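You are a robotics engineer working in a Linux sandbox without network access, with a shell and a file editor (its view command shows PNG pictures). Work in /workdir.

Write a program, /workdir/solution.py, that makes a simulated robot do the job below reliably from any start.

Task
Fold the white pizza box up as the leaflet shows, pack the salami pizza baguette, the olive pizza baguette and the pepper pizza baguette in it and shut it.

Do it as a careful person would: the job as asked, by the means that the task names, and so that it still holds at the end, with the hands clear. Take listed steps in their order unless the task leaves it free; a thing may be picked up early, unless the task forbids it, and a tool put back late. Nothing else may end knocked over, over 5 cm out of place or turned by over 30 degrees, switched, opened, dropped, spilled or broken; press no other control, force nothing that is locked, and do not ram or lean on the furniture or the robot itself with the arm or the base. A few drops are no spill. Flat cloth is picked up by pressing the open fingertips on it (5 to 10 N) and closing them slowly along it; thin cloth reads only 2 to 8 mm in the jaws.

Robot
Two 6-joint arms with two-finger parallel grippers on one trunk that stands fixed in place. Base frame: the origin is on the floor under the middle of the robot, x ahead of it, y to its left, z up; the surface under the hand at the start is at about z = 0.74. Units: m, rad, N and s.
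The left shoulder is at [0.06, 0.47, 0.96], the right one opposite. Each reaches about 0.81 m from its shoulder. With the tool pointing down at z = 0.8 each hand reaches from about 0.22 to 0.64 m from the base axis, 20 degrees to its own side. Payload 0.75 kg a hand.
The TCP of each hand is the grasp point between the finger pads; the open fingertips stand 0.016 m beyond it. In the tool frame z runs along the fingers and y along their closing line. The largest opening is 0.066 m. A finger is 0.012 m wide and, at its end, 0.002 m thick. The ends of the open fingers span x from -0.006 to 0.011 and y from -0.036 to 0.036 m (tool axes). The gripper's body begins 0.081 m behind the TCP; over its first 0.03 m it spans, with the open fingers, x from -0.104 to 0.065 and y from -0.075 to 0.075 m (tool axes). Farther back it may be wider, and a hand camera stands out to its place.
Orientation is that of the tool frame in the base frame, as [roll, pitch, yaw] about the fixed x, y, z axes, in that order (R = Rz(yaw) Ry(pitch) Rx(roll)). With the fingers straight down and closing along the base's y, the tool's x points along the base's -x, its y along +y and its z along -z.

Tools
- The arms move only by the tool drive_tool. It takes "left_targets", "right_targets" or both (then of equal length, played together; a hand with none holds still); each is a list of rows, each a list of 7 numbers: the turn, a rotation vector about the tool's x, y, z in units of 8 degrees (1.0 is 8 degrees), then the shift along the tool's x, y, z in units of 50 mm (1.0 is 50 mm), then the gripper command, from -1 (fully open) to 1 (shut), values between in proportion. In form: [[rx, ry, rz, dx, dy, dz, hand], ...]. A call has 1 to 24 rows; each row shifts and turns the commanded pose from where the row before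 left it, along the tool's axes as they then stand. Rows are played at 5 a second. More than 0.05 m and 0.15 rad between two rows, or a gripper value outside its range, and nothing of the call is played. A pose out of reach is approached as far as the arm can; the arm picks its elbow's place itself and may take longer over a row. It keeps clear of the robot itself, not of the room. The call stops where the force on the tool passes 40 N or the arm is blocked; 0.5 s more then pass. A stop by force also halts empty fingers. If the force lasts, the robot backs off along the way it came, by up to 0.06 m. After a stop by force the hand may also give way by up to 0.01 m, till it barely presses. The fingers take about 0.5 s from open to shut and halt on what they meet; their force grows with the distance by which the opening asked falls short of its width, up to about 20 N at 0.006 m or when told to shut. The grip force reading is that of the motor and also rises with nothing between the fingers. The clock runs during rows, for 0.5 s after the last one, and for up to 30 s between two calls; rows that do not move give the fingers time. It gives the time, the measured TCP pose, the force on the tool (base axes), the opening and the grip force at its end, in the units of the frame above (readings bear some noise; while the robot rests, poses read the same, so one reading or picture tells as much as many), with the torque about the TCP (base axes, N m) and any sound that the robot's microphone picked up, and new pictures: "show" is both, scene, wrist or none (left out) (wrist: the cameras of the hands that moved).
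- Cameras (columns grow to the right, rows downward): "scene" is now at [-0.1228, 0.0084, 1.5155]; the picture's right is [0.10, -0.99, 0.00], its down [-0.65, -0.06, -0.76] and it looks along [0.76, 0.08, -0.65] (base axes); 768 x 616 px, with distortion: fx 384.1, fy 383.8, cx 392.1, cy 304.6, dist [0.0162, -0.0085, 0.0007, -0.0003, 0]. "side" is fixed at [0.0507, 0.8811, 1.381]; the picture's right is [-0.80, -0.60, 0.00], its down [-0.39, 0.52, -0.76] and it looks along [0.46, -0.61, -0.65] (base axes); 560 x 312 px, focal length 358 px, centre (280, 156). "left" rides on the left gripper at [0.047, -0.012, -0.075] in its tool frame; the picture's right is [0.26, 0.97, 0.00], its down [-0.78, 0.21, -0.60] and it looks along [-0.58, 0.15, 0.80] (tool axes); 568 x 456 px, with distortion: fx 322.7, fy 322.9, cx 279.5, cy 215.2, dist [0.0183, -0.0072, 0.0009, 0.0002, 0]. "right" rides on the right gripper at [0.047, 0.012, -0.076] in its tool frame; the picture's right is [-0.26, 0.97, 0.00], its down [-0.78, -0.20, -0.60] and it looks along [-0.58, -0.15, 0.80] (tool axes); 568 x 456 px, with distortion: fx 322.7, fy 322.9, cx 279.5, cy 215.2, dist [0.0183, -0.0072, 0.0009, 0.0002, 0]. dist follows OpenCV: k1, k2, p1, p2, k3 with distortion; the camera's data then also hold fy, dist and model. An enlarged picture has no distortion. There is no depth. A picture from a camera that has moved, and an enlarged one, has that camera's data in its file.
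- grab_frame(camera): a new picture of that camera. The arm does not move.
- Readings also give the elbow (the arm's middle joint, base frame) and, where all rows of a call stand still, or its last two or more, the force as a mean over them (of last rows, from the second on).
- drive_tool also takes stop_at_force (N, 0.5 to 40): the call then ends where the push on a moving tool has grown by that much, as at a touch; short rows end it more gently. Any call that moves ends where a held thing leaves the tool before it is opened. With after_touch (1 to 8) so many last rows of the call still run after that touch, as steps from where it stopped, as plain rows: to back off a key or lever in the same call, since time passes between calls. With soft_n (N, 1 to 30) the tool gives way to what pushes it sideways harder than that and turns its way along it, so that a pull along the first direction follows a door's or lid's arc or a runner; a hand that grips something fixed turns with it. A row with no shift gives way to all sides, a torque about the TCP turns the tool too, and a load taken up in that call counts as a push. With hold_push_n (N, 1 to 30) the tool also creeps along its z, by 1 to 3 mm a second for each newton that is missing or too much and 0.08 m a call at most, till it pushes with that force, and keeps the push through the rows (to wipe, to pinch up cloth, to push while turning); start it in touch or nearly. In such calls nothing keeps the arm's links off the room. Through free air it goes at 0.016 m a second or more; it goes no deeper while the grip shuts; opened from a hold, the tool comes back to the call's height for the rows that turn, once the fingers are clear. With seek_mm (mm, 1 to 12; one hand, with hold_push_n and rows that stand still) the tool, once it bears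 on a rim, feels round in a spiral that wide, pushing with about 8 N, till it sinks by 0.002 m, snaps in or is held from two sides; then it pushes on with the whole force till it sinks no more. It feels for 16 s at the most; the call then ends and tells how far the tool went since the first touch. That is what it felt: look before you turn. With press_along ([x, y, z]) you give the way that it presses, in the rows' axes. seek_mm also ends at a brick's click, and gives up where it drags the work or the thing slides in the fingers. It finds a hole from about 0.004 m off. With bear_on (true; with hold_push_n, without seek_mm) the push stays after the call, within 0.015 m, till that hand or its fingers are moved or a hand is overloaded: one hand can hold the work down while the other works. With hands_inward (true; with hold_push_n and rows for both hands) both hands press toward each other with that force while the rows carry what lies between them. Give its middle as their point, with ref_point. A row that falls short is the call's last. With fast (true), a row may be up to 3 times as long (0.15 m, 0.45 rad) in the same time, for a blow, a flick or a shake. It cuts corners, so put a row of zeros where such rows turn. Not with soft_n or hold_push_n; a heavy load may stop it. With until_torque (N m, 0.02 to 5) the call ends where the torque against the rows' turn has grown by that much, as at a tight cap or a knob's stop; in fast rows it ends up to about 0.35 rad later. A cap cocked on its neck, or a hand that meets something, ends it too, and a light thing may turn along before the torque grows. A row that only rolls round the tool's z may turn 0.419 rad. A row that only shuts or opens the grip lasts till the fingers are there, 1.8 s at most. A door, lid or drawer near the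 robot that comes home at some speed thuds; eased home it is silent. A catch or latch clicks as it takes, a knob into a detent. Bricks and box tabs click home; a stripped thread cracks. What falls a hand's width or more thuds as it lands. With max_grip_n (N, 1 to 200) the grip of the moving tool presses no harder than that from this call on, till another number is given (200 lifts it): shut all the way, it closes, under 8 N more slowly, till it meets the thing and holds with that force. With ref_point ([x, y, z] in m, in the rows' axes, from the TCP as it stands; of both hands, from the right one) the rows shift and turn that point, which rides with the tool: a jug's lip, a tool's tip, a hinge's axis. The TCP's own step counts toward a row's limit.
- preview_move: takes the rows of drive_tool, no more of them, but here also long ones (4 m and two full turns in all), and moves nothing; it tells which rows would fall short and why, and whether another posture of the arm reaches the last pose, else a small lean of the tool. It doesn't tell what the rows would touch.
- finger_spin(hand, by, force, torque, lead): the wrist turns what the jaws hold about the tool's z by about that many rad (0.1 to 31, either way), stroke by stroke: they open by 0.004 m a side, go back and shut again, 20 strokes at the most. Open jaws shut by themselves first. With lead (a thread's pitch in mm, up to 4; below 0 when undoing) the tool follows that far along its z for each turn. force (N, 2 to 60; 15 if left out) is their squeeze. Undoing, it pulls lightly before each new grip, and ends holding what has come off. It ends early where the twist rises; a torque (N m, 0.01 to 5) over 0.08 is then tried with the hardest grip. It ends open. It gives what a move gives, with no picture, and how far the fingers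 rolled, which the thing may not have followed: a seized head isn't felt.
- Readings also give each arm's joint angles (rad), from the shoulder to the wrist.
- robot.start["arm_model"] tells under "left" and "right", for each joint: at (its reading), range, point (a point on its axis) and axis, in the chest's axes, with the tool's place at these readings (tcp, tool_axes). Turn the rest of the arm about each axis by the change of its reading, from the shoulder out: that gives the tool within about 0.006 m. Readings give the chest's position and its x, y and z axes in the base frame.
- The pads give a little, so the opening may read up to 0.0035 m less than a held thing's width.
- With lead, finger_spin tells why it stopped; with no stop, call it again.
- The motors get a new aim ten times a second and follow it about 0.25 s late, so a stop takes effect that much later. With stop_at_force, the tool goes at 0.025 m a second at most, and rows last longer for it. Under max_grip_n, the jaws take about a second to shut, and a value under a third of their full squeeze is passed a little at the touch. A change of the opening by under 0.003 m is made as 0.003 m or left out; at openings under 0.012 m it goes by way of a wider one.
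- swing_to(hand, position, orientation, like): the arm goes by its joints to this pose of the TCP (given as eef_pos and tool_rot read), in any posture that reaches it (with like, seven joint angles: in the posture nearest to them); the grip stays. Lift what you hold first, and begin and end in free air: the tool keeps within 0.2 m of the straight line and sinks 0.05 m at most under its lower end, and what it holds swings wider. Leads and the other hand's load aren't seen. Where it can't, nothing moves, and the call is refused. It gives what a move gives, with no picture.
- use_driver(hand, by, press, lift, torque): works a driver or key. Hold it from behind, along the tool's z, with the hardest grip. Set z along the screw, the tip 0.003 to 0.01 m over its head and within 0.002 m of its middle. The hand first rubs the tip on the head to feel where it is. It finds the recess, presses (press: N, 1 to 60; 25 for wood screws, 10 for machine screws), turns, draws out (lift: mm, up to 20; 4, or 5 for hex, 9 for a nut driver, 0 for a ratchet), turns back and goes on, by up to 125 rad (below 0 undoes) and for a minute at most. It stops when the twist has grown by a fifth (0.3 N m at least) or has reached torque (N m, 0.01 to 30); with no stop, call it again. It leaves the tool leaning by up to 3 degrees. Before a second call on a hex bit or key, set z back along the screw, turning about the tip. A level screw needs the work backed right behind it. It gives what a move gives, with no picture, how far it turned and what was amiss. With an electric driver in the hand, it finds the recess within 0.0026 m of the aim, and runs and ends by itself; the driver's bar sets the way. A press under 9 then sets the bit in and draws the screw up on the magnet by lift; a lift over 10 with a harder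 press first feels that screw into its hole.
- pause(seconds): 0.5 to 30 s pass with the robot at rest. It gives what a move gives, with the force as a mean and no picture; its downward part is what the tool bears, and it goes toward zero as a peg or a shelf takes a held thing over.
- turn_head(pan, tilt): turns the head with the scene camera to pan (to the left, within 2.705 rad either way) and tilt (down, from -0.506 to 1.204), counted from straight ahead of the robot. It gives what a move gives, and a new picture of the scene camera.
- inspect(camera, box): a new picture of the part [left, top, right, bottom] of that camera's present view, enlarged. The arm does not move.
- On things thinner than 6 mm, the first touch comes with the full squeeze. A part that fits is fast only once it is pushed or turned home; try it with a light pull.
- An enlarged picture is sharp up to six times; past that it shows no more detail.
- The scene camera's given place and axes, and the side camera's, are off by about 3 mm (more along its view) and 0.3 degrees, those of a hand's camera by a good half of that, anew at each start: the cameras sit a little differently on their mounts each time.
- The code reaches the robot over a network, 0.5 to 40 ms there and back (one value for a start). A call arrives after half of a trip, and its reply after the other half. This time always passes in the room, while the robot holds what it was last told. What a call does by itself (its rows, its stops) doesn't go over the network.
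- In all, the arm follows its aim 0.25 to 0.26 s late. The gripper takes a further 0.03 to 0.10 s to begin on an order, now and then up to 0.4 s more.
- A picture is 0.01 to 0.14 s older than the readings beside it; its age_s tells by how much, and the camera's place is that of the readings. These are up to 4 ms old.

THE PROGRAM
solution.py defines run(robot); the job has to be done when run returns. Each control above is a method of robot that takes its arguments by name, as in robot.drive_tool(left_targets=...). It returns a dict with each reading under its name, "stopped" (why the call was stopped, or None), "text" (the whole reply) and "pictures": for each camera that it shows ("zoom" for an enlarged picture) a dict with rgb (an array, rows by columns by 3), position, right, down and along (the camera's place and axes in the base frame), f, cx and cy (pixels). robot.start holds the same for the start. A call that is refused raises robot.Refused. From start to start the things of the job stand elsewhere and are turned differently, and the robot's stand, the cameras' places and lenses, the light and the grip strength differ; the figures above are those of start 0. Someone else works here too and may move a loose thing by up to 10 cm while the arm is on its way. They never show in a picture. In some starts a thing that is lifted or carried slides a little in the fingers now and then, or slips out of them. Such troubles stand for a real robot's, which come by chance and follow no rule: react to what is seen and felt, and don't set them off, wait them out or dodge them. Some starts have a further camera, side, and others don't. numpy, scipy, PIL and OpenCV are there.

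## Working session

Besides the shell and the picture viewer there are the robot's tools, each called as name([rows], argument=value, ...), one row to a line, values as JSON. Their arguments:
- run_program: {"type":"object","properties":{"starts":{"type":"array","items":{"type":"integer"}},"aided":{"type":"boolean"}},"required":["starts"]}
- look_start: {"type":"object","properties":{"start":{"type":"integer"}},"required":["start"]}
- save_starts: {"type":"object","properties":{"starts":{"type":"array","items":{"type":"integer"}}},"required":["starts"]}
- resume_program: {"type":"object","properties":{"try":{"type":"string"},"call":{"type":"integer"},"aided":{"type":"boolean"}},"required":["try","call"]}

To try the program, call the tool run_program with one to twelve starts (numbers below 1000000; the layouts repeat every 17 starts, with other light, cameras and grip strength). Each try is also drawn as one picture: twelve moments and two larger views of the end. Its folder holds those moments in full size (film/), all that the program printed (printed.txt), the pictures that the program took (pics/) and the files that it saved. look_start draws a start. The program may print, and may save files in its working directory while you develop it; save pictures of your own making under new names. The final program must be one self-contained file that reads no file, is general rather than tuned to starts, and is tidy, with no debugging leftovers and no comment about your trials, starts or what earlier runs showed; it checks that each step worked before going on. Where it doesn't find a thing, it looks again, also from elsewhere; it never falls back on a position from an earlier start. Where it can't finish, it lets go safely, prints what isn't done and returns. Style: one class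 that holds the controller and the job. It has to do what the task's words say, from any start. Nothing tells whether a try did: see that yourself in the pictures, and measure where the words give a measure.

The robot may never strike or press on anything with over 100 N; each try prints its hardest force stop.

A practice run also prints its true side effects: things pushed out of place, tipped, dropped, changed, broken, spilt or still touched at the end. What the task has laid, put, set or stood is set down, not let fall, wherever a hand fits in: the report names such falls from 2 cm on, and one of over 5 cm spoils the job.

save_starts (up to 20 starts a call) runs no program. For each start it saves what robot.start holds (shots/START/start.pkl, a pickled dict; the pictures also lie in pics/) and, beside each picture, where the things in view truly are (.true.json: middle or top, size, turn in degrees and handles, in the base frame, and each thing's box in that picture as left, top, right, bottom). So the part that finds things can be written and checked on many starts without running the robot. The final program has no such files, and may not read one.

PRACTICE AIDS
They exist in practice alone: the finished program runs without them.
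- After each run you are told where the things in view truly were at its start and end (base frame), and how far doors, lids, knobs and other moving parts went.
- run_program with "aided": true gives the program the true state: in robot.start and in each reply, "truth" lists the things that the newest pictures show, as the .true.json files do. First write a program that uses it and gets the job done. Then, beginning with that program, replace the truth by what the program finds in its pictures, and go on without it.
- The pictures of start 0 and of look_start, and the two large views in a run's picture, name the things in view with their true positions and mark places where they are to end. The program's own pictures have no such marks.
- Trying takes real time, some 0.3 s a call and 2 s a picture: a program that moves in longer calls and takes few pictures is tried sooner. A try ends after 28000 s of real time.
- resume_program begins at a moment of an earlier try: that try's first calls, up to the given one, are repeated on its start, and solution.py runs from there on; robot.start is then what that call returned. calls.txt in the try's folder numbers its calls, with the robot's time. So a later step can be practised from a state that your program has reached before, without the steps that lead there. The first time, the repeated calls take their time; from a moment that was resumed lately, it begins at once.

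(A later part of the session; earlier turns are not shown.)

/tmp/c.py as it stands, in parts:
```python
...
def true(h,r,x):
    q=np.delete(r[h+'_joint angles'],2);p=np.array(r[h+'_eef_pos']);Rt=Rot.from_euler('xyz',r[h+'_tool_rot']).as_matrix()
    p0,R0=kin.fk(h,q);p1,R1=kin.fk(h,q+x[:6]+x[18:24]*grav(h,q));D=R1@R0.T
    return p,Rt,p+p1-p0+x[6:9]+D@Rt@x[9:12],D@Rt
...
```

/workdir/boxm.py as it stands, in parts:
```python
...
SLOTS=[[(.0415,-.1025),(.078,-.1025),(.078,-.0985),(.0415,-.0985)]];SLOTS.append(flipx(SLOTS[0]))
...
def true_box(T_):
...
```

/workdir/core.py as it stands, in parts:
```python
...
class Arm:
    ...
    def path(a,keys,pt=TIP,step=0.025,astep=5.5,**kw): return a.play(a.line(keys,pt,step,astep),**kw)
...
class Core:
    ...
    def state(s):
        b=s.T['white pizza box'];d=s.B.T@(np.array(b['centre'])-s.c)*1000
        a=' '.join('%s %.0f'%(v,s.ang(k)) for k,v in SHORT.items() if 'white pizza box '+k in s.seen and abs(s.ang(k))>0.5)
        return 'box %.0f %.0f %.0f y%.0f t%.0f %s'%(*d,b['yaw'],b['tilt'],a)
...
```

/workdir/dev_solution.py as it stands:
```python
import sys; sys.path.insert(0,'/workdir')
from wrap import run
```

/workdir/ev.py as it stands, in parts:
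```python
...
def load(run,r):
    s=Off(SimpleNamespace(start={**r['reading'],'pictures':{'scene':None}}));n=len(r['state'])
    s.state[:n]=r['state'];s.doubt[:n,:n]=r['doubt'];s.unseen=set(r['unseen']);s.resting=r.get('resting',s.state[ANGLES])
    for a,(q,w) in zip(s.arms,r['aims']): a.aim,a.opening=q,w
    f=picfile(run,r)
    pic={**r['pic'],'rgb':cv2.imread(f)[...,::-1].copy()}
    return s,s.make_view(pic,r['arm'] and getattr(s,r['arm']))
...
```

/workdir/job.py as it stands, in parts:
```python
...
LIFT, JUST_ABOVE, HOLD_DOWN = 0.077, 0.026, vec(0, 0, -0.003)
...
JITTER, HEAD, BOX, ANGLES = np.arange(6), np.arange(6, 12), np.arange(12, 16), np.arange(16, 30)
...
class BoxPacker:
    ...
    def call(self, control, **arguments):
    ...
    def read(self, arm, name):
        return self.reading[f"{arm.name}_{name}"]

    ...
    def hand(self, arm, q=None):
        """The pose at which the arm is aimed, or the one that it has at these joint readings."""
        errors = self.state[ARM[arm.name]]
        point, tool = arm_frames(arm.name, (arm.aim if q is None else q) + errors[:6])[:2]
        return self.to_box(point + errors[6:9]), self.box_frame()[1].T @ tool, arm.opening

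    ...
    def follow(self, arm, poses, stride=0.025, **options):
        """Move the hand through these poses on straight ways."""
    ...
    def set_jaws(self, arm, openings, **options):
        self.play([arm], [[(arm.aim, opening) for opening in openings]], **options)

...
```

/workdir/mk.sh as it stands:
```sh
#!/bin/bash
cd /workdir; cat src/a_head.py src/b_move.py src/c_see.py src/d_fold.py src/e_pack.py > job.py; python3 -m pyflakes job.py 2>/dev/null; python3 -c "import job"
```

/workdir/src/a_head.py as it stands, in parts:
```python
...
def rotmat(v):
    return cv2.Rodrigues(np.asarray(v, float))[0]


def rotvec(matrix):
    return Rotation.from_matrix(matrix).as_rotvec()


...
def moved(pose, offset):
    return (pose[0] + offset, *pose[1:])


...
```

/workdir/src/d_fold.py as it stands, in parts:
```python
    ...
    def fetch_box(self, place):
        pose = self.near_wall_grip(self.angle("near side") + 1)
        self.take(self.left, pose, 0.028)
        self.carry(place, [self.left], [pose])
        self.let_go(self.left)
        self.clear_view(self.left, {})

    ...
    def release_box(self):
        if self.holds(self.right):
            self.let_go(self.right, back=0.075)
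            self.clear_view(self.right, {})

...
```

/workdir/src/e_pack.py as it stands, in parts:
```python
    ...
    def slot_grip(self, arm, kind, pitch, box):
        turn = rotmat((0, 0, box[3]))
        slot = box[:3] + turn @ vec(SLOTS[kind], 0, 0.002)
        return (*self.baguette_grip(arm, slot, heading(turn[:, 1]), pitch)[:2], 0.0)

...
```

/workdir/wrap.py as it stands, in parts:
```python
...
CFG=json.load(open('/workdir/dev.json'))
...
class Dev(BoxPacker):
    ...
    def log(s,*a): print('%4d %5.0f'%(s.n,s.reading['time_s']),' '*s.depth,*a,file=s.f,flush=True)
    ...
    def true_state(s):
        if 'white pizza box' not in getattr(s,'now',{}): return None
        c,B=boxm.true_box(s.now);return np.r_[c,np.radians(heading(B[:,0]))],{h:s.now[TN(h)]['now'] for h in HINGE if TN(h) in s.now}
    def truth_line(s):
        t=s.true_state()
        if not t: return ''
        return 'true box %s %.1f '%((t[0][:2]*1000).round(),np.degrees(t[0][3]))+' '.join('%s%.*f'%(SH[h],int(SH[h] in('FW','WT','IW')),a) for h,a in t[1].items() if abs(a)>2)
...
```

resume_program(try="080_start123", call=631, aided=false)

```text
start 123: the program ran to its end; ended at 1563 s after 149 calls; force stops 0; side effects: none; picture: runs/084_start123/film.png
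truly, at the start (base frame, m): white pizza box middle [0.505, 0.224, 0.741], turned -8.0 degrees; salami pizza baguette middle [0.416, -0.106, 0.754], turned -87.0 degrees; white pizza box inside top [0.505, 0.226, 0.743], turned -8.0 degrees; olive pizza baguette middle [0.496, -0.108, 0.754], turned -89.0 degrees; pepper pizza baguette middle [0.576, -0.109, 0.754], turned -91.0 degrees; baking tray middle [0.496, -0.108, 0.746], turned -89.0 degrees; blue t-shirt middle [0.49, -0.395, 0.779], its own corners (two of the hem, then the upper outer ends) [[0.409, -0.39, 0.746], [0.485, -0.372, 0.745], [0.507, -0.493, 0.745], [0.429, -0.322, 0.747]], the middle of its top edge [0.582, -0.448, 0.746], 17% lying open; white pizza box left front ear middle [0.356, 0.112, 0.741], turned to -0.0 degrees (shut 90.0, open 0.0); white tub middle [0.481, -0.405, 0.777], turned -90.0 degrees; white pizza box inner wall middle [0.477, 0.039, 0.741], turned to 0.0 degrees (shut 90.0, open 0.0); white pizza box left side middle [0.375, 0.243, 0.741], turned to 0.0 degrees (shut 90.0, open 0.0); white pizza box wall top middle [0.481, 0.066, 0.741], turned to -0.0 degrees (shut 90.0, open 0.0); white pizza box front wall middle [0.485, 0.094, 0.741], turned to -0.0 degrees (shut 90.0, open 0.0); white pizza box left back ear middle [0.394, 0.372, 0.741], turned to 0.0 degrees (shut 90.0, open 0.0); white pizza box right front ear middle [0.615, 0.074, 0.741], turned to -0.0 degrees (shut 90.0, open 0.0); white pizza box back wall middle [0.524, 0.354, 0.741], turned to -0.0 degrees (shut 90.0, open 0.0)
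truly, at the end (base frame, m): white pizza box middle [0.366, 0.25, 0.741], turned 0.0 degrees; salami pizza baguette middle [0.429, 0.239, 0.753], turned -101.0 degrees; white pizza box inside top [0.366, 0.252, 0.743], turned 0.0 degrees; olive pizza baguette middle [0.307, 0.251, 0.753], turned -86.0 degrees; pepper pizza baguette middle [0.37, 0.254, 0.753], turned -90.0 degrees; white pizza box lid flap middle [0.365, 0.525, 0.929], turned to 84.5 degrees (shut 90.0, open 0.0); white pizza box left lid wing middle [0.262, 0.457, 0.856], turned to 86.6 degrees (shut 90.0, open 0.0); white pizza box lid middle [0.366, 0.469, 0.841], turned to 15.6 degrees (shut 90.0, open 0.0); white pizza box right lid wing middle [0.47, 0.457, 0.856], turned to 84.4 degrees (shut 90.0, open 0.0); baking tray middle [0.493, -0.102, 0.746], turned -99.0 degrees; blue t-shirt middle [0.49, -0.395, 0.779], its own corners (two of the hem, then the upper outer ends) [[0.409, -0.39, 0.746], [0.485, -0.372, 0.745], [0.507, -0.493, 0.745], [0.429, -0.322, 0.747]], the middle of its top edge [0.582, -0.448, 0.746], 17% lying open; white tub middle [0.481, -0.405, 0.777], turned -90.0 degrees; white pizza box back wall middle [0.366, 0.378, 0.754], turned to 31.0 degrees (shut 90.0, open 0.0); white pizza box left back ear middle [0.287, 0.354, 0.766], turned to 88.8 degrees (shut 90.0, open 0.0); white pizza box wall top middle [0.366, 0.147, 0.79], turned to 92.4 degrees (shut 90.0, open 0.0); white pizza box right back ear middle [0.445, 0.354, 0.766], turned to 88.4 degrees (shut 90.0, open 0.0)
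truly, parts that move: white pizza box left front ear turns from 90 (shut) to 0 (open) degrees: -0 at the start, -0 to -0 on the way, -0 at the end; white pizza box inner wall turns from 90 (shut) to 0 (open) degrees: 0 at the start, 0 to 86.8 on the way, 86.8 at the end; white pizza box left side turns from 90 (shut) to 0 (open) degrees: 0 at the start, 0 to 90.5 on the way, 90.3 at the end; white pizza box wall top turns from 90 (shut) to 0 (open) degrees: -0 at the start, -0 to 92.4 on the way, 92.4 at the end; white pizza box front wall turns from 90 (shut) to 0 (open) degrees: -0 at the start, -0 to 89.5 on the way, 89.4 at the end; white pizza box left back ear turns from 90 (shut) to 0 (open) degrees: 0 at the start, 0 to 88.8 on the way, 88.8 at the end; white pizza box right front ear turns from 90 (shut) to 0 (open) degrees: -0 at the start, -0 to -0 on the way, -0 at the end; white pizza box back wall turns from 90 (shut) to 0 (open) degrees: -0 at the start, -0 to 31.2 on the way, 31 at the end
077_start77 305 right ['dz 5: dx -30', 'dz 0: dx -30', 'dz -5: dx -27', 'dz -12: dx -21']
077_start76 540 right ['dz 5: dx -8', 'dz 0: dx -7', 'dz -5: dx -7', 'dz -12: dx -7']
075_start72 68 left ['dz 5: dx -16', 'dz 0: dx -15', 'dz -5: dx -15', 'dz -12: dx -15']
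075_start72 270 left ['dz 5: dx -31', 'dz 0: dx -30', 'dz -5: dx -15', 'dz -12: dx -13']
077_start80 302 left ['dz 5: dx -28', 'dz 0: dx -27', 'dz -5: dx -6', 'dz -12: dx -5']
077_start80 318 right ['dz 5: dx -49', 'dz 0: dx -49', 'dz -5: dx -49', 'dz -12: dx -49']
```

```bash
cd /workdir && ./mk.sh && python3 dry2.py | grep -v "^   " | cut -c1-210; cat > dry3.py <<'E'
import job; job.HAND_ROOM=0.118
import dry2,sys
from multiprocessing import Pool
if __name__=='__main__':
    for r in Pool(2).map(dry2.one,range(17),1): print(r)
E
echo FORCED; python3 dry3.py | awk '/^L/{print substr($0,1,230)} /^   /{n=split($0,a,";"); s=""; for(i=1;i<=n;i++) if (a[i] ~ /fetch_box/) s=s a[i] ";"; if (s!="") print "     " s}'
```

```text
The box is folded, packed and shut.
The box is folded, packed and shut.
The box is folded, packed and shut.
The box is folded, packed and shut.
The box is folded, packed and shut.
The box is folded, packed and shut.
The box is folded, packed and shut.
The box is folded, packed and shut.
The box is folded, packed and shut.
The box is folded, packed and shut.
The box is folded, packed and shut.
The box is folded, packed and shut.
The box is folded, packed and shut.
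The box is folded, packed and shut.
The box is folded, packed and shut.
The box is folded, packed and shut.
The box is folded, packed and shut.
L0 rows 3490 [432. 232.] [432. 190.] [442. 127.] [442. 170.] [427. 266.] tray r [-117.  140.] l0 l0 l26 tray r [ 117. -140.] [442. 170.] [477. 170.] 
L1 rows 3274 [402. 297.] [402. 207.] [410. 192.] [410. 192.] [378. 231.] tray r [-26.  40.] l0 l10 l26 tray r [ 26. -40.] [418. 192.] 
L2 rows 3319 [402. 244.] [402. 190.] [410. 139.] [410. 170.] [378. 218.] tray r [-86.  80.] l26 l10 l0 tray r [ 86. -80.] [418. 170.] 
L3 rows 3366 [402. 200.] [402. 190.] [410.  65.] [410. 170.] [378.  94.] tray r [-135.   30.] l26 r18 r26 tray r [135. -30.] [418. 140.] 
L4 rows 3357 [402. 224.] [402. 190.] [410. 119.] [410. 170.] [378. 228.] tray r [-95. 110.] l0 l10 l26 tray r [  95. -110.] [418. 170.] 
L5 rows 3390 [402. 210.] [402. 190.] [410. 105.] [410. 170.] [378. 244.] tray r [-129.  140.] l0 l10 l26 tray r [ 129. -140.] [418. 170.] 
L6 rows 3414 [402. 217.] [402. 190.] [410. 112.] [410. 170.] [378. 201.] tray r [-118.   90.] l0 l10 l26 tray r [118. -90.] [418. 170.] 
L7 rows 3413 [425. 284.] [425. 194.] [435. 179.] [435. 179.] [420. 268.] tray r [-102.   90.] l0 l0 l26 tray r [102. -90.] [435. 179.] [470. 179.] 
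L8 rows 3414 [402. 206.] [402. 190.] [410. 101.] [410. 170.] [378. 210.] tray r [-98. 110.] l0 l10 l26 tray r [  98. -110.] [418. 170.] 
L9 rows 3368 [402. 220.] [402. 190.] [410. 115.] [410. 170.] [378. 194.] tray r [-84.  80.] l26 l10 l0 tray r [ 84. -80.] [418. 170.] 
L10 rows 3228 [402. 334.] [402. 244.] [410. 229.] [410. 229.] [378. 258.] tray r [-31.  30.] l26 l10 l0 tray r [ 31. -30.] [418. 229.] 
L11 rows 3348 [402. 211.] [402. 190.] [410. 106.] [410. 170.] [378. 215.] tray r [-105.  110.] l26 l10 l0 tray r [ 105. -110.] [418. 170.] 
L12 rows 3293 [402.  95.] [375.  95.] [410. -70.] [410. 170.] [378. -71.] r0 r0 r0 [418.   5.] 
L13 rows 3370 [430. 272.] [430. 190.] [440. 167.] [440. 170.] [425. 246.] tray r [-69.  80.] l0 l10 l26 tray r [ 69. -80.] [475. 170.] 
L14 rows 3170 [402. 178.] [402. 178.] [410.  13.] [410. 170.] [378.  12.] r18 r0 r26 [418.  88.] 
L15 rows 3355 [402. 265.] [402. 190.] [410. 160.] [410. 170.] [378. 249.] tray r [-127.   90.] l0 l10 l26 tray r [127. -90.] [418. 170.] 
L16 rows 3254 [402. 200.] [402. 190.] [410.  57.] [410. 170.] [378.  56.] tray r [-16.   0.] r26 r10 r26 [418. 132.] 
FORCED
L0 rows 3490 [432. 232.] [432. 190.] [442. 127.] [442. 170.] [427. 266.] tray r [-117.  140.] l0 l0 l26 tray r [ 117. -140.] [442. 170.] [477. 170.] 
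L1 rows 3347 [402. 297.] [402. 207.] [410. 192.] [410. 192.] [378. 231.] tray r [-26.  40.] l0 l10 l26 tray r [ 26. -40.] [410. 192.] 
L2 rows 3396 [402. 244.] [402. 190.] [410. 139.] [410. 170.] [378. 218.] tray r [-86.  80.] l26 l10 l0 tray r [ 86. -80.] [410. 170.] 
L3 rows 3460 [402. 200.] [402. 190.] [410.  65.] [410. 170.] [378.  94.] tray r [-135.   30.] l26 r18 r26 tray r [135. -30.] [410. 170.] [418. 140.] 
L4 rows 3432 [402. 224.] [402. 190.] [410. 119.] [410. 170.] [378. 228.] tray r [-95. 110.] l0 l10 l26 tray r [  95. -110.] [410. 170.] 
L5 rows 3465 [402. 210.] [402. 190.] [410. 105.] [410. 170.] [378. 244.] tray r [-129.  140.] l0 l10 l26 tray r [ 129. -140.] [410. 170.] 
L6 rows 3491 [402. 217.] [402. 190.] [410. 112.] [410. 170.] [378. 201.] tray r [-118.   90.] l0 l10 l26 tray r [118. -90.] [410. 170.] 
L7 rows 3413 [425. 284.] [425. 194.] [435. 179.] [435. 179.] [420. 268.] tray r [-102.   90.] l0 l0 l26 tray r [102. -90.] [435. 179.] [470. 179.] 
L8 rows 3490 [402. 206.] [402. 190.] [410. 101.] [410. 170.] [378. 210.] tray r [-98. 110.] l0 l10 l26 tray r [  98. -110.] [410. 170.] 
L9 rows 3447 [402. 220.] [402. 190.] [410. 115.] [410. 170.] [378. 194.] tray r [-84.  80.] l26 l10 l0 tray r [ 84. -80.] [410. 170.] 
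L10 rows 3297 [402. 334.] [402. 244.] [410. 229.] [410. 229.] [378. 258.] tray r [-31.  30.] l26 l10 l0 tray r [ 31. -30.] [410. 229.] 
L11 rows 3424 [402. 211.] [402. 190.] [410. 106.] [410. 170.] [378. 215.] tray r [-105.  110.] l26 l10 l0 tray r [ 105. -110.] [410. 170.] 
L12 rows 3527 [402.  95.] [375.  95.] [410. 170.] [410. -70.] [410. 170.] [378. -71.] r0 r0 r0 [410. 170.] [418.   5.] 
L13 rows 3370 [430. 272.] [430. 190.] [440. 167.] [440. 170.] [425. 246.] tray r [-69.  80.] l0 l10 l26 tray r [ 69. -80.] [475. 170.] 
L14 rows 3279 [402. 178.] [402. 178.] [410.  13.] [410. 170.] [378.  12.] r18 r0 r26 [410. 170.] [418.  88.] 
L15 rows 3429 [402. 265.] [402. 190.] [410. 160.] [410. 170.] [378. 249.] tray r [-127.   90.] l0 l10 l26 tray r [127. -90.] [410. 170.] 
L16 rows 3352 [402. 200.] [402. 190.] [410.  57.] [410. 170.] [378.  56.] tray r [-16.   0.] r26 r10 r26 [410. 170.] [418. 132.] 
```

```bash
cd /workdir && for d in runs/07[0-8]_*; do [ -f $d/log.txt ] && grep -H "MISS" $d/log.txt | sed 's/runs\///; s/\/log.txt:/ /' | awk '{$1=$1};1' | cut -c1-170; done | tail -70; ls -d runs/07[0-8]_* | wc -l
```

```text
070_start50 292 744 MISS the arm was stopped: stopped in row 3 (right hand): the force on the tool passed its limit at 40 N (the readings are from after the stop); the co
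075_start62 475 1274 MISS the salami baguette is out of reach < pack
075_start63 323 861 MISS the arm was stopped: out of reach < play < play < follow < shift < tuck_front < lock_front
075_start63 392 1025 MISS the arm was stopped: out of reach < play < play < follow < shift < tuck_front < lock_front
075_start63 411 1066 MISS the right arm doesn't reach < play < play < follow < arrive < approach < take < hold_box < raise_lid
075_start63 423 1093 MISS the right arm doesn't reach < play < play < follow < arrive < approach < take < hold_box < raise_lid
075_start63 435 1120 MISS the right arm doesn't reach < play < play < follow < arrive < approach < take < hold_box < raise_lid
075_start63 447 1148 MISS the right arm doesn't reach < play < play < follow < arrive < approach < take < hold_box < raise_lid
075_start63 459 1174 MISS the right arm doesn't reach < play < play < follow < arrive < approach < take < hold_box < raise_lid
075_start65 315 842 MISS the arm was stopped: stopped in row 5 (right hand): the force on the tool passed its limit at 40 N (the readings are from after the stop); the co
075_start67 521 1377 MISS the salami baguette is out of reach < pack
075_start67 573 1464 MISS the olive baguette is not to be seen < pack
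075_start67 578 1467 MISS the olive baguette is not to be seen < pack
075_start67 583 1475 MISS the olive baguette is not to be seen < pack
075_start67 588 1483 MISS the olive baguette is not to be seen < pack
075_start67 593 1491 MISS the olive baguette is not to be seen < pack
075_start68 537 1367 MISS the left arm doesn't reach < play < play < follow < grasp_baguette < pack
075_start68 551 1392 MISS the left arm doesn't reach < play < play < follow < grasp_baguette < pack
075_start68 581 1445 MISS the pepper baguette is not to be seen < pack
075_start68 586 1448 MISS the pepper baguette is not to be seen < pack
075_start68 591 1456 MISS the pepper baguette is not to be seen < pack
075_start70 314 840 MISS the arm was stopped: stopped in row 5 (right hand): the force on the tool passed its limit at 40 N (the readings are from after the stop); the co
075_start72 70 119 MISS the arm was stopped: stopped in row 1 (left hand): the force on the tool passed its limit at 45 N (the readings are from after the stop); the comm
075_start72 342 897 MISS the arm was stopped: out of reach < play < play < travel < park < tuck_front < lock_front
075_start73 528 1352 MISS the right arm doesn't reach < play < play < follow < shift < pack
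077_start74 504 1333 MISS the arm was stopped: stopped in row 5 (left hand): the held thing left the tool; the commanded pose is now the measured one < play < play < foll
077_start74 521 1366 MISS the arm was stopped: stopped in row 6 (left hand): the held thing left the tool; the commanded pose is now the measured one < play < play < foll
077_start74 542 1403 MISS the baguette isn't in the hand < check_load < grasp_baguette < pack
077_start76 515 1346 MISS the arm was stopped: stopped in row 7 (left hand): the held thing left the tool; the commanded pose is now the measured one < play < play < foll
077_start78 262 700 MISS the right arm doesn't reach < play < play < carry < raise_front < raise_front < lock_front
077_start79 508 1329 MISS the arm was stopped: stopped in row 5 (left hand): the held thing left the tool; the commanded pose is now the measured one < play < play < foll
077_start80 124 300 MISS the arm was stopped: out of reach < play < play < set_jaws < let_go < tip_blank
077_start83 386 1032 MISS the left arm doesn't reach < play < play < follow < crease < fold_wing
077_start83 417 1088 MISS the left arm doesn't reach < play < play < follow < crease < fold_wing
077_start83 452 1145 MISS the left arm doesn't reach < play < play < follow < crease < fold_wing
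077_start83 482 1198 MISS the left arm doesn't reach < play < play < follow < crease < fold_wing
077_start83 517 1256 MISS the left arm doesn't reach < play < play < follow < crease < fold_wing
077_start83 544 1309 MISS the left arm doesn't reach < play < play < follow < crease < fold_wing
077_start85 432 1203 MISS the left arm doesn't reach < play < play < follow < crease < fold_wing
077_start85 575 1536 MISS the arm was stopped: stopped in row 5 (left hand): the held thing left the tool; the commanded pose is now the measured one < play < play < foll
078_start100 602 1486 MISS the left arm doesn't reach < play < play < follow < shift < drag < drag_tray
078_start100 618 1520 MISS the left arm doesn't reach < play < play < follow < shift < drag < drag_tray
078_start100 637 1555 MISS the left arm doesn't reach < play < play < follow < shift < drag < drag_tray
078_start100 655 1590 MISS the left arm doesn't reach < play < play < follow < shift < drag < drag_tray
078_start100 675 1632 MISS the left arm doesn't reach < play < play < follow < shift < drag < drag_tray
078_start100 691 1665 MISS the left arm doesn't reach < play < play < follow < shift < drag < drag_tray
078_start90 633 1558 MISS the left arm finds no free way < travel < drag_tray
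078_start90 637 1560 MISS the left arm finds no free way < travel < drag_tray
078_start90 641 1569 MISS the left arm finds no free way < travel < drag_tray
078_start90 645 1578 MISS the left arm finds no free way < travel < drag_tray
078_start90 649 1587 MISS the left arm finds no free way < travel < drag_tray
078_start95 258 699 MISS the right arm doesn't reach < play < play < carry < raise_front < raise_front < lock_front
42
```

```bash
cd /workdir && cat > /tmp/jump.py <<'E'
import glob,re
import numpy as np
n=0
for f in sorted(glob.glob('/workdir/runs/0[5-7][0-9]_*/log.txt')):
    L=open(f).read().split('\n');last=None;touched=False;food={};n+=1;out=[]
    for l in L:
        if re.search(r' (pinch|press_down|carry|drag|crease|push_lid|make_room|grasp_baguette|raise_front)\b',l): touched=True
        m=re.search(r'LOOK ok .* box \[\s*(-?[\d.]+)\s+(-?[\d.]+)\]',l)
        if m:
            p=np.array([float(m[1]),float(m[2])])
            if last is not None and not touched and np.linalg.norm(p-last)>15: out.append('box %s call %s'%(p-last,l[:4]))
            last=p;touched=False
        if 'drag_tray' in l or 'grasp_baguette' in l: food={}
        if 'FOOD' in l:
            for k,x,y in re.findall(r'(salami|olive|pepper|tray) \[\s*(-?[\d.]+)\s+(-?[\d.]+)\]',l):
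                p=np.array([float(x),float(y)])
                if k in food and np.linalg.norm(p-food[k])>15 and food[k][1]<60 and not dragged: out.append('%s %s call %s'%(k,p-food[k],l[:4]))
                food[k]=p
            dragged=False
        if ' drag ' in l: dragged=True
    if out: print(f.split('/')[-2],out[:6])
print(n,'logs')
E
python3 /tmp/jump.py | cut -c1-200 | tail -30
```

```text
063_start10 ['box [28.  2.] call   72']
063_start12 ['box [-1. 18.] call  375']
063_start2 ['box [33. -1.] call   75', 'box [28.  2.] call   89']
063_start6 ['box [31. 14.] call   85', 'box [29. 11.] call   99']
063_start7 ['box [31. -9.] call   75', 'box [27. -3.] call   91']
065_start17 ['box [29.  6.] call  104', 'box [23.  9.] call  147']
065_start31 ['box [22.  4.] call  489']
066_start34 ['box [-17. -28.] call  386']
066_start39 ['box [ -6. -14.] call  537']
066_start40 ['box [-13. -45.] call  790']
066_start43 ['box [-15.   4.] call  288']
067_start60 ['box [49. 92.] call  469']
075_start63 ['box [106. 150.] call  404']
075_start68 ['box [22.  0.] call  526']
075_start71 ['box [17.  4.] call  557']
077_start80 ['box [-25.   6.] call  246', 'box [ -3. -18.] call  482']
077_start81 ['box [-18.   0.] call  320']
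077_start84 ['tray [-142.   13.] call  468']
078_start88 ['box [-20.   7.] call  227']
078_start90 ['box [ -6. -20.] call  468', 'tray [-144.  129.] call  513']
078_start91 ['box [ -6. -15.] call  434']
106 logs
```

```bash
cd /workdir && cat > /tmp/lay.py <<'E'
import glob,json,sys
sys.path.insert(0,'/workdir')
import boxm
out={}
for i in range(17):
    T={t['name']:t for f in glob.glob('/workdir/shots/%s/pics/*.true.json'%i) for t in (lambda j:j if isinstance(j,list) else j['things'])(json.load(open(f)))}
    c,B=boxm.true_box(T);out[i]=[round(float(v),4) for v in c[:2]]
json.dump(out,open('/workdir/layouts.json','w'));print(out)
E
python3 /tmp/lay.py
cat > exp_fault.py <<'E'
LAY={int(k):np.array(v) for k,v in json.load(open('/workdir/layouts.json')).items()}
FAULT={int(k):v for k,v in CFG['faults'].items()}
Plain=Dev
class Dev(Plain):
    def fault(s):
        if 'layout' not in s.__dict__:
            c=s.true_state()
            if not c: return ['none']
            s.layout=min(LAY,key=lambda i:np.linalg.norm(LAY[i]-c[0][:2]));s.log('LAYOUT',s.layout,FAULT.get(s.layout))
            if FAULT.get(s.layout,[0])[0]=='fetch': job.HAND_ROOM=0.116
        return FAULT.get(s.layout,['none'])
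    def find_box(s):
        super().find_box();s.fault()
    def checkpoint(s,k):
        f=s.fault()
        if f[0]=='move' and k==f[1] and not s.__dict__.get('injected') and not s.__dict__.get('raised'):
            s.injected=1;s.log('INJECT move',f)
            s.release_box()
            keep=s.state[BOX].copy();s.fetch_box(keep[:2]+f[2]);s.state[BOX]=keep;s.log('INJECTED',s.truth_line())
        super().checkpoint(k)
    def grasp_baguette(s,arm,*a):
        super().grasp_baguette(arm,*a);f=s.fault()
        if f[0]=='slip' and len(s.placed)==f[1] and not s.__dict__.get('injected'):
            s.injected=1;kind=list(SLOTS)[f[1]];here=s.hand(arm);slot=moved(s.slot_grip(arm,kind,a[2],s.state[BOX]),(0,0,LIFT))
            s.log('INJECT slip',f)
            s.follow(arm,[(here[0]+f[2]*(slot[0]-here[0]),here[1]@rotmat(f[2]*rotvec(here[1].T@slot[1])),0.0)],stride=0.015)
            s.set_jaws(arm,[0.06]*3,max_grip_n=200);s.set_jaws(arm,[0]*4)
            s.call('inspect',camera='scene',box=[250,180,560,420])
            s.log('INJECTED',{k:(np.round(t['centre'],3).tolist(),t.get('yaw')) for k,t in s.now.items() if 'baguette' in k})
            raise RuntimeError('the held thing left the tool')
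E
cat > dev.json <<'E'
{"until":15,"oracle":false,"misses":9,"film":[],"exp":"exp_fault.py",
"faults":{"2":["fetch"],"14":["fetch"],"1":["slip",0,0.15],"6":["slip",1,1.0],"11":["slip",2,0.55],
"10":["move",4,[0.06,-0.06]],"5":["move",5,[0.05,0.07]],"8":["move",7,[0.06,0.06]],"9":["move",12,[0.07,0.05]],"13":["move",15,[0.05,-0.07]]}}
E
cp dev_solution.py solution.py; python3 -c "import wrap; print(wrap.Dev.__mro__[:3])"; cat lg.py
```

```text
{0: [0.5106, 0.2326], 1: [0.4991, 0.3183], 2: [0.461, 0.2812], 3: [0.459, 0.1858], 4: [0.5046, 0.2236], 5: [0.4745, 0.2359], 6: [0.462, 0.2267], 7: [0.5218, 0.2778], 8: [0.473, 0.2332], 9: [0.4468, 0.2244], 10: [0.4662, 0.3308], 11: [0.4632, 0.2188], 12: [0.4516, 0.0336], 13: [0.509, 0.2724], 14: [0.4473, 0.1314], 15: [0.4984, 0.2666], 16: [0.447, 0.1688]}
(<class 'wrap.Dev'>, <class 'wrap.Dev'>, <class 'wrap.Dev'>)
import sys,re
run=sys.argv[1];a=int(sys.argv[2]) if len(sys.argv)>2 else 0;b=int(sys.argv[3]) if len(sys.argv)>3 else 9999;mode=sys.argv[4] if len(sys.argv)>4 else 'a'
L=[l.rstrip() for l in open('runs/%s/log.txt'%run)];prev=None;out=[]
for l in L:
    m=re.match(r' *(\d+) +(\d+) (.*)',l)
    if not m: out.append(l);continue
    n=int(m[1]);t=m[3].strip()
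    if not a<=n<=b: continue
    if mode=='s' and not re.match(r'==|--|MISS|text|CHECK|LOOK.*(!!|FAIL)|HAND.*FAIL|back_off|[a-z_]*(side|ear|front|lid|wing|flap|tray|blank|pack|arrange)\b',t): continue
    if mode=='m' and t[0]=='.': continue
    t=re.sub(r'\s+',' ',t).replace('[ ','[').replace('. ',' ').replace('.]',']').replace(' ]',']')
    if t.startswith('HAND'): t=t.split(' joints')[0]
    t=re.sub(r' \(\d+\.\ds\)','',t)
    if mode!='v' and re.match(r' [lr] 1 at',t) and out and re.match(r'\d+  [lr] 1 at',out[-1]): out.pop()
    out.append('%d %s'%(n,t[:250]))
print('\n'.join(out))
```

run_program(starts=[123,500003,155,167,154,159,164,163,158,161,162,166], aided=true)

```text
start 123: the program ran to its end; ended at 1635 s after 689 calls; force stops 0; side effects: none; picture: runs/085_start123/film.png
truly, at the start (base frame, m): white pizza box middle [0.505, 0.224, 0.741], turned -8.0 degrees; salami pizza baguette middle [0.416, -0.106, 0.754], turned -87.0 degrees; white pizza box inside top [0.505, 0.226, 0.743], turned -8.0 degrees; olive pizza baguette middle [0.496, -0.108, 0.754], turned -89.0 degrees; pepper pizza baguette middle [0.576, -0.109, 0.754], turned -91.0 degrees; baking tray middle [0.496, -0.108, 0.746], turned -89.0 degrees; blue t-shirt middle [0.49, -0.395, 0.779], its own corners (two of the hem, then the upper outer ends) [[0.409, -0.39, 0.746], [0.485, -0.372, 0.745], [0.507, -0.493, 0.745], [0.429, -0.322, 0.747]], the middle of its top edge [0.582, -0.448, 0.746], 17% lying open; white pizza box left front ear middle [0.356, 0.112, 0.741], turned to -0.0 degrees (shut 90.0, open 0.0); white tub middle [0.481, -0.405, 0.777], turned -90.0 degrees; white pizza box inner wall middle [0.477, 0.039, 0.741], turned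 to 0.0 degrees (shut 90.0, open 0.0); white pizza box left side middle [0.375, 0.243, 0.741], turned to 0.0 degrees (shut 90.0, open 0.0); white pizza box wall top middle [0.481, 0.066, 0.741], turned to -0.0 degrees (shut 90.0, open 0.0); white pizza box front wall middle [0.485, 0.094, 0.741], turned to -0.0 degrees (shut 90.0, open 0.0); white pizza box left back ear middle [0.394, 0.372, 0.741], turned to 0.0 degrees (shut 90.0, open 0.0); white pizza box right front ear middle [0.615, 0.074, 0.741], turned to -0.0 degrees (shut 90.0, open 0.0); white pizza box back wall middle [0.524, 0.354, 0.741], turned to -0.0 degrees (shut 90.0, open 0.0)
truly, at the end (base frame, m): white pizza box middle [0.418, 0.18, 0.741], turned 1.0 degrees; salami pizza baguette middle [0.482, 0.175, 0.753], turned -95.0 degrees; white pizza box inside top [0.418, 0.182, 0.743], turned 1.0 degrees; olive pizza baguette middle [0.354, 0.173, 0.753], turned -85.0 degrees; pepper pizza baguette middle [0.417, 0.176, 0.753], turned -88.0 degrees; blue t-shirt middle [0.49, -0.395, 0.779], its own corners (two of the hem, then the upper outer ends) [[0.409, -0.39, 0.746], [0.485, -0.372, 0.745], [0.507, -0.493, 0.745], [0.429, -0.322, 0.747]], the middle of its top edge [0.582, -0.448, 0.746], 17% lying open; white tub middle [0.481, -0.405, 0.777], turned -90.0 degrees; green shorts middle [0.476, 0.868, 0.777], its own corners (two of the hem, then the upper outer ends) [[0.424, 0.876, 0.745], [0.429, 0.759, 0.745], [0.538, 0.745, 0.747], [0.564, 0.894, 0.747]], the middle of its top edge [0.493, 0.79, 0.745], 18% lying open; red tub middle [0.476, 0.858, 0.777], turned -90.0 degrees; white pizza box left back ear middle [0.337, 0.282, 0.766], turned to 89.9 degrees (shut 90.0, open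 0.0); white pizza box back wall middle [0.416, 0.287, 0.766], turned to 90.3 degrees (shut 90.0, open 0.0)
truly, parts that move: white pizza box left front ear turns from 90 (shut) to 0 (open) degrees: -0 at the start, -11.9 to 147 on the way, 89.6 at the end; white pizza box inner wall turns from 90 (shut) to 0 (open) degrees: 0 at the start, 0 to 109.9 on the way, 86.8 at the end; white pizza box left side turns from 90 (shut) to 0 (open) degrees: 0 at the start, 0 to 141.5 on the way, 89.5 at the end; white pizza box wall top turns from 90 (shut) to 0 (open) degrees: -0 at the start, -0.2 to 97.2 on the way, 92.3 at the end; white pizza box front wall turns from 90 (shut) to 0 (open) degrees: -0 at the start, -0.5 to 90.7 on the way, 89.4 at the end; white pizza box left back ear turns from 90 (shut) to 0 (open) degrees: 0 at the start, -12.2 to 150.2 on the way, 89.9 at the end; white pizza box right front ear turns from 90 (shut) to 0 (open) degrees: -0 at the start, -16.1 to 130.7 on the way, 89.6 at the end; white pizza box back wall turns from 90 (shut) to 0 (open) degrees: -0 at the start, -0.6 to 90.5 on the way, 90.3 at the end
The box is folded, packed and shut.

start 500003: the program ran to its end; ended at 1569 s after 663 calls; force stops 0; side effects: none; picture: runs/085_start500003/film.png
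truly, at the start (base frame, m): white pizza box middle [0.447, 0.169, 0.741], turned -2.0 degrees; salami pizza baguette middle [0.464, -0.155, 0.754], turned -95.0 degrees; white pizza box inside top [0.447, 0.171, 0.743], turned -2.0 degrees; olive pizza baguette middle [0.543, -0.168, 0.754], turned -97.0 degrees; pepper pizza baguette middle [0.622, -0.181, 0.754], turned -99.0 degrees; white pizza box left side middle [0.316, 0.172, 0.741], turned to 0.0 degrees (shut 90.0, open 0.0); white pizza box left front ear middle [0.312, 0.04, 0.741], turned to -0.0 degrees (shut 90.0, open 0.0); white pizza box front wall middle [0.443, 0.038, 0.741], turned to -0.0 degrees (shut 90.0, open 0.0); white pizza box wall top middle [0.443, 0.01, 0.741], turned to -0.0 degrees (shut 90.0, open 0.0); white pizza box inner wall middle [0.442, -0.018, 0.741], turned to 0.0 degrees (shut 90.0, open 0.0); white pizza box left back ear middle [0.32, 0.303, 0.741], turned to 0.0 degrees (shut 90.0, open 0.0); white pizza box back wall middle [0.451, 0.3, 0.741], turned to -0.0 degrees (shut 90.0, open 0.0); white pizza box right side middle [0.578, 0.165, 0.741], turned to 0.0 degrees (shut 90.0, open 0.0); white pizza box right front ear middle [0.574, 0.033, 0.741], turned to -0.0 degrees (shut 90.0, open 0.0); blue t-shirt middle [0.49, -0.445, 0.779], its own corners (two of the hem, then the upper outer ends) [[0.409, -0.44, 0.746], [0.485, -0.422, 0.745], [0.506, -0.543, 0.745], [0.429, -0.372, 0.747]], the middle of its top edge [0.582, -0.498, 0.746], 17% lying open; white tub middle [0.481, -0.455, 0.777], turned -90.0 degrees
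truly, at the end (base frame, m): white pizza box middle [0.422, 0.147, 0.741], turned -3.0 degrees; salami pizza baguette middle [0.483, 0.143, 0.753], turned -88.0 degrees; white pizza box inside top [0.422, 0.148, 0.743], turned -3.0 degrees; olive pizza baguette middle [0.361, 0.152, 0.753], turned -97.0 degrees; pepper pizza baguette middle [0.42, 0.148, 0.753], turned -93.0 degrees; blue t-shirt middle [0.49, -0.445, 0.779], its own corners (two of the hem, then the upper outer ends) [[0.409, -0.44, 0.746], [0.485, -0.422, 0.745], [0.506, -0.543, 0.745], [0.429, -0.372, 0.747]], the middle of its top edge [0.582, -0.498, 0.746], 17% lying open; white tub middle [0.481, -0.455, 0.777], turned -90.0 degrees; green shorts middle [0.477, 0.817, 0.777], its own corners (two of the hem, then the upper outer ends) [[0.425, 0.826, 0.745], [0.43, 0.709, 0.745], [0.538, 0.694, 0.747], [0.565, 0.844, 0.747]], the middle of its top edge [0.493, 0.739, 0.745], 18% lying open; red tub middle [0.476, 0.808, 0.777], turned -90.0 degrees
truly, parts that move: white pizza box left side turns from 90 (shut) to 0 (open) degrees: 0 at the start, 0 to 141.8 on the way, 89.3 at the end; white pizza box left front ear turns from 90 (shut) to 0 (open) degrees: -0 at the start, -12.5 to 146.6 on the way, 89.6 at the end; white pizza box front wall turns from 90 (shut) to 0 (open) degrees: -0 at the start, -0 to 90.6 on the way, 89.4 at the end; white pizza box wall top turns from 90 (shut) to 0 (open) degrees: -0 at the start, -0.2 to 97.5 on the way, 90.3 at the end; white pizza box inner wall turns from 90 (shut) to 0 (open) degrees: 0 at the start, 0 to 110.3 on the way, 88.9 at the end; white pizza box left back ear turns from 90 (shut) to 0 (open) degrees: 0 at the start, -12.8 to 150.3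 on the way, 91.3 at the end; white pizza box back wall turns from 90 (shut) to 0 (open) degrees: -0 at the start, -0.5 to 90.5 on the way, 90.5 at the end; white pizza box right side turns from 90 (shut) to 0 (open) degrees: 0 at the start, 0 to 143.1 on the way, 89.3 at the end
The box is folded, packed and shut.

start 155: the program ran to its end; ended at 1710 s after 752 calls; force stops 0; side effects: none; picture: runs/085_start155/film.png
truly, at the start (base frame, m): white pizza box middle [0.461, 0.281, 0.741], turned -3.0 degrees; salami pizza baguette middle [0.536, -0.107, 0.754], turned 87.0 degrees; white pizza box inside top [0.461, 0.283, 0.743], turned -3.0 degrees; olive pizza baguette middle [0.456, -0.097, 0.754], turned 85.0 degrees; pepper pizza baguette middle [0.377, -0.086, 0.754], turned 83.0 degrees; white pizza box left side middle [0.33, 0.287, 0.741], turned to 0.0 degrees (shut 90.0, open 0.0); white pizza box left back ear middle [0.336, 0.418, 0.741], turned to 0.0 degrees (shut 90.0, open 0.0); white pizza box back wall middle [0.467, 0.412, 0.741], turned to 0.0 degrees (shut 90.0, open 0.0); white pizza box left front ear middle [0.324, 0.155, 0.741], turned to -0.0 degrees (shut 90.0, open 0.0); white pizza box front wall middle [0.455, 0.15, 0.741], turned to -0.0 degrees (shut 90.0, open 0.0); white pizza box wall top middle [0.454, 0.122, 0.741], turned to -0.0 degrees (shut 90.0, open 0.0); white pizza box right side middle [0.592, 0.275, 0.741], turned to 0.0 degrees (shut 90.0, open 0.0); white pizza box inner wall middle [0.453, 0.095, 0.741], turned to 0.0 degrees (shut 90.0, open 0.0); baking tray middle [0.456, -0.097, 0.746], turned 85.0 degrees; white pizza box right back ear middle [0.598, 0.406, 0.741],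 turned to 0.0 degrees (shut 90.0, open 0.0); white pizza box right front ear middle [0.586, 0.143, 0.741], turned to -0.0 degrees (shut 90.0, open 0.0)
truly, at the end (base frame, m): white pizza box middle [0.418, 0.179, 0.741], turned -2.0 degrees; salami pizza baguette middle [0.477, 0.18, 0.753], turned 88.0 degrees; olive pizza baguette middle [0.354, 0.18, 0.753], turned 88.0 degrees; pepper pizza baguette middle [0.415, 0.176, 0.753], turned 88.0 degrees; blue t-shirt middle [0.49, -0.395, 0.779], its own corners (two of the hem, then the upper outer ends) [[0.409, -0.39, 0.746], [0.485, -0.372, 0.745], [0.506, -0.493, 0.745], [0.429, -0.322, 0.747]], the middle of its top edge [0.582, -0.448, 0.746], 17% lying open; white tub middle [0.481, -0.405, 0.777], turned -90.0 degrees; green shorts middle [0.477, 0.867, 0.777], its own corners (two of the hem, then the upper outer ends) [[0.425, 0.876, 0.745], [0.43, 0.759, 0.745], [0.538, 0.744, 0.747], [0.565, 0.894, 0.747]], the middle of its top edge [0.493, 0.789, 0.745], 18% lying open; red tub middle [0.476, 0.858, 0.777], turned -90.0 degrees; white pizza box left back ear middle [0.342, 0.285, 0.766], turned to 90.1 degrees (shut 90.0, open 0.0)
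truly, parts that move: white pizza box left side turns from 90 (shut) to 0 (open) degrees: 0 at the start, 0 to 142.7 on the way, 89.6 at the end; white pizza box left back ear turns from 90 (shut) to 0 (open) degrees: 0 at the start, -14.7 to 150.9 on the way, 90.1 at the end; white pizza box back wall turns from 90 (shut) to 0 (open) degrees: 0 at the start, -0.5 to 90.5 on the way, 90.5 at the end; white pizza box left front ear turns from 90 (shut) to 0 (open) degrees: -0 at the start, -14.4 to 152.8 on the way, 89.6 at the end; white pizza box front wall turns from 90 (shut) to 0 (open) degrees: -0 at the start, -1.3 to 90.6 on the way, 89.4 at the end; white pizza box wall top turns from 90 (shut) to 0 (open) degrees: -0 at the start, -0.2 to 97.3 on the way, 93.1 at the end; white pizza box right side turns from 90 (shut) to 0 (open) degrees: 0 at the start, 0 to 144.2 on the way, 89.6 at the end; white pizza box inner wall turns from 90 (shut) to 0 (open) degrees: 0 at the start, 0 to 109.8 on the way, 86 at the end
Trying to pack the salami baguette: the salami baguette is out of reach.
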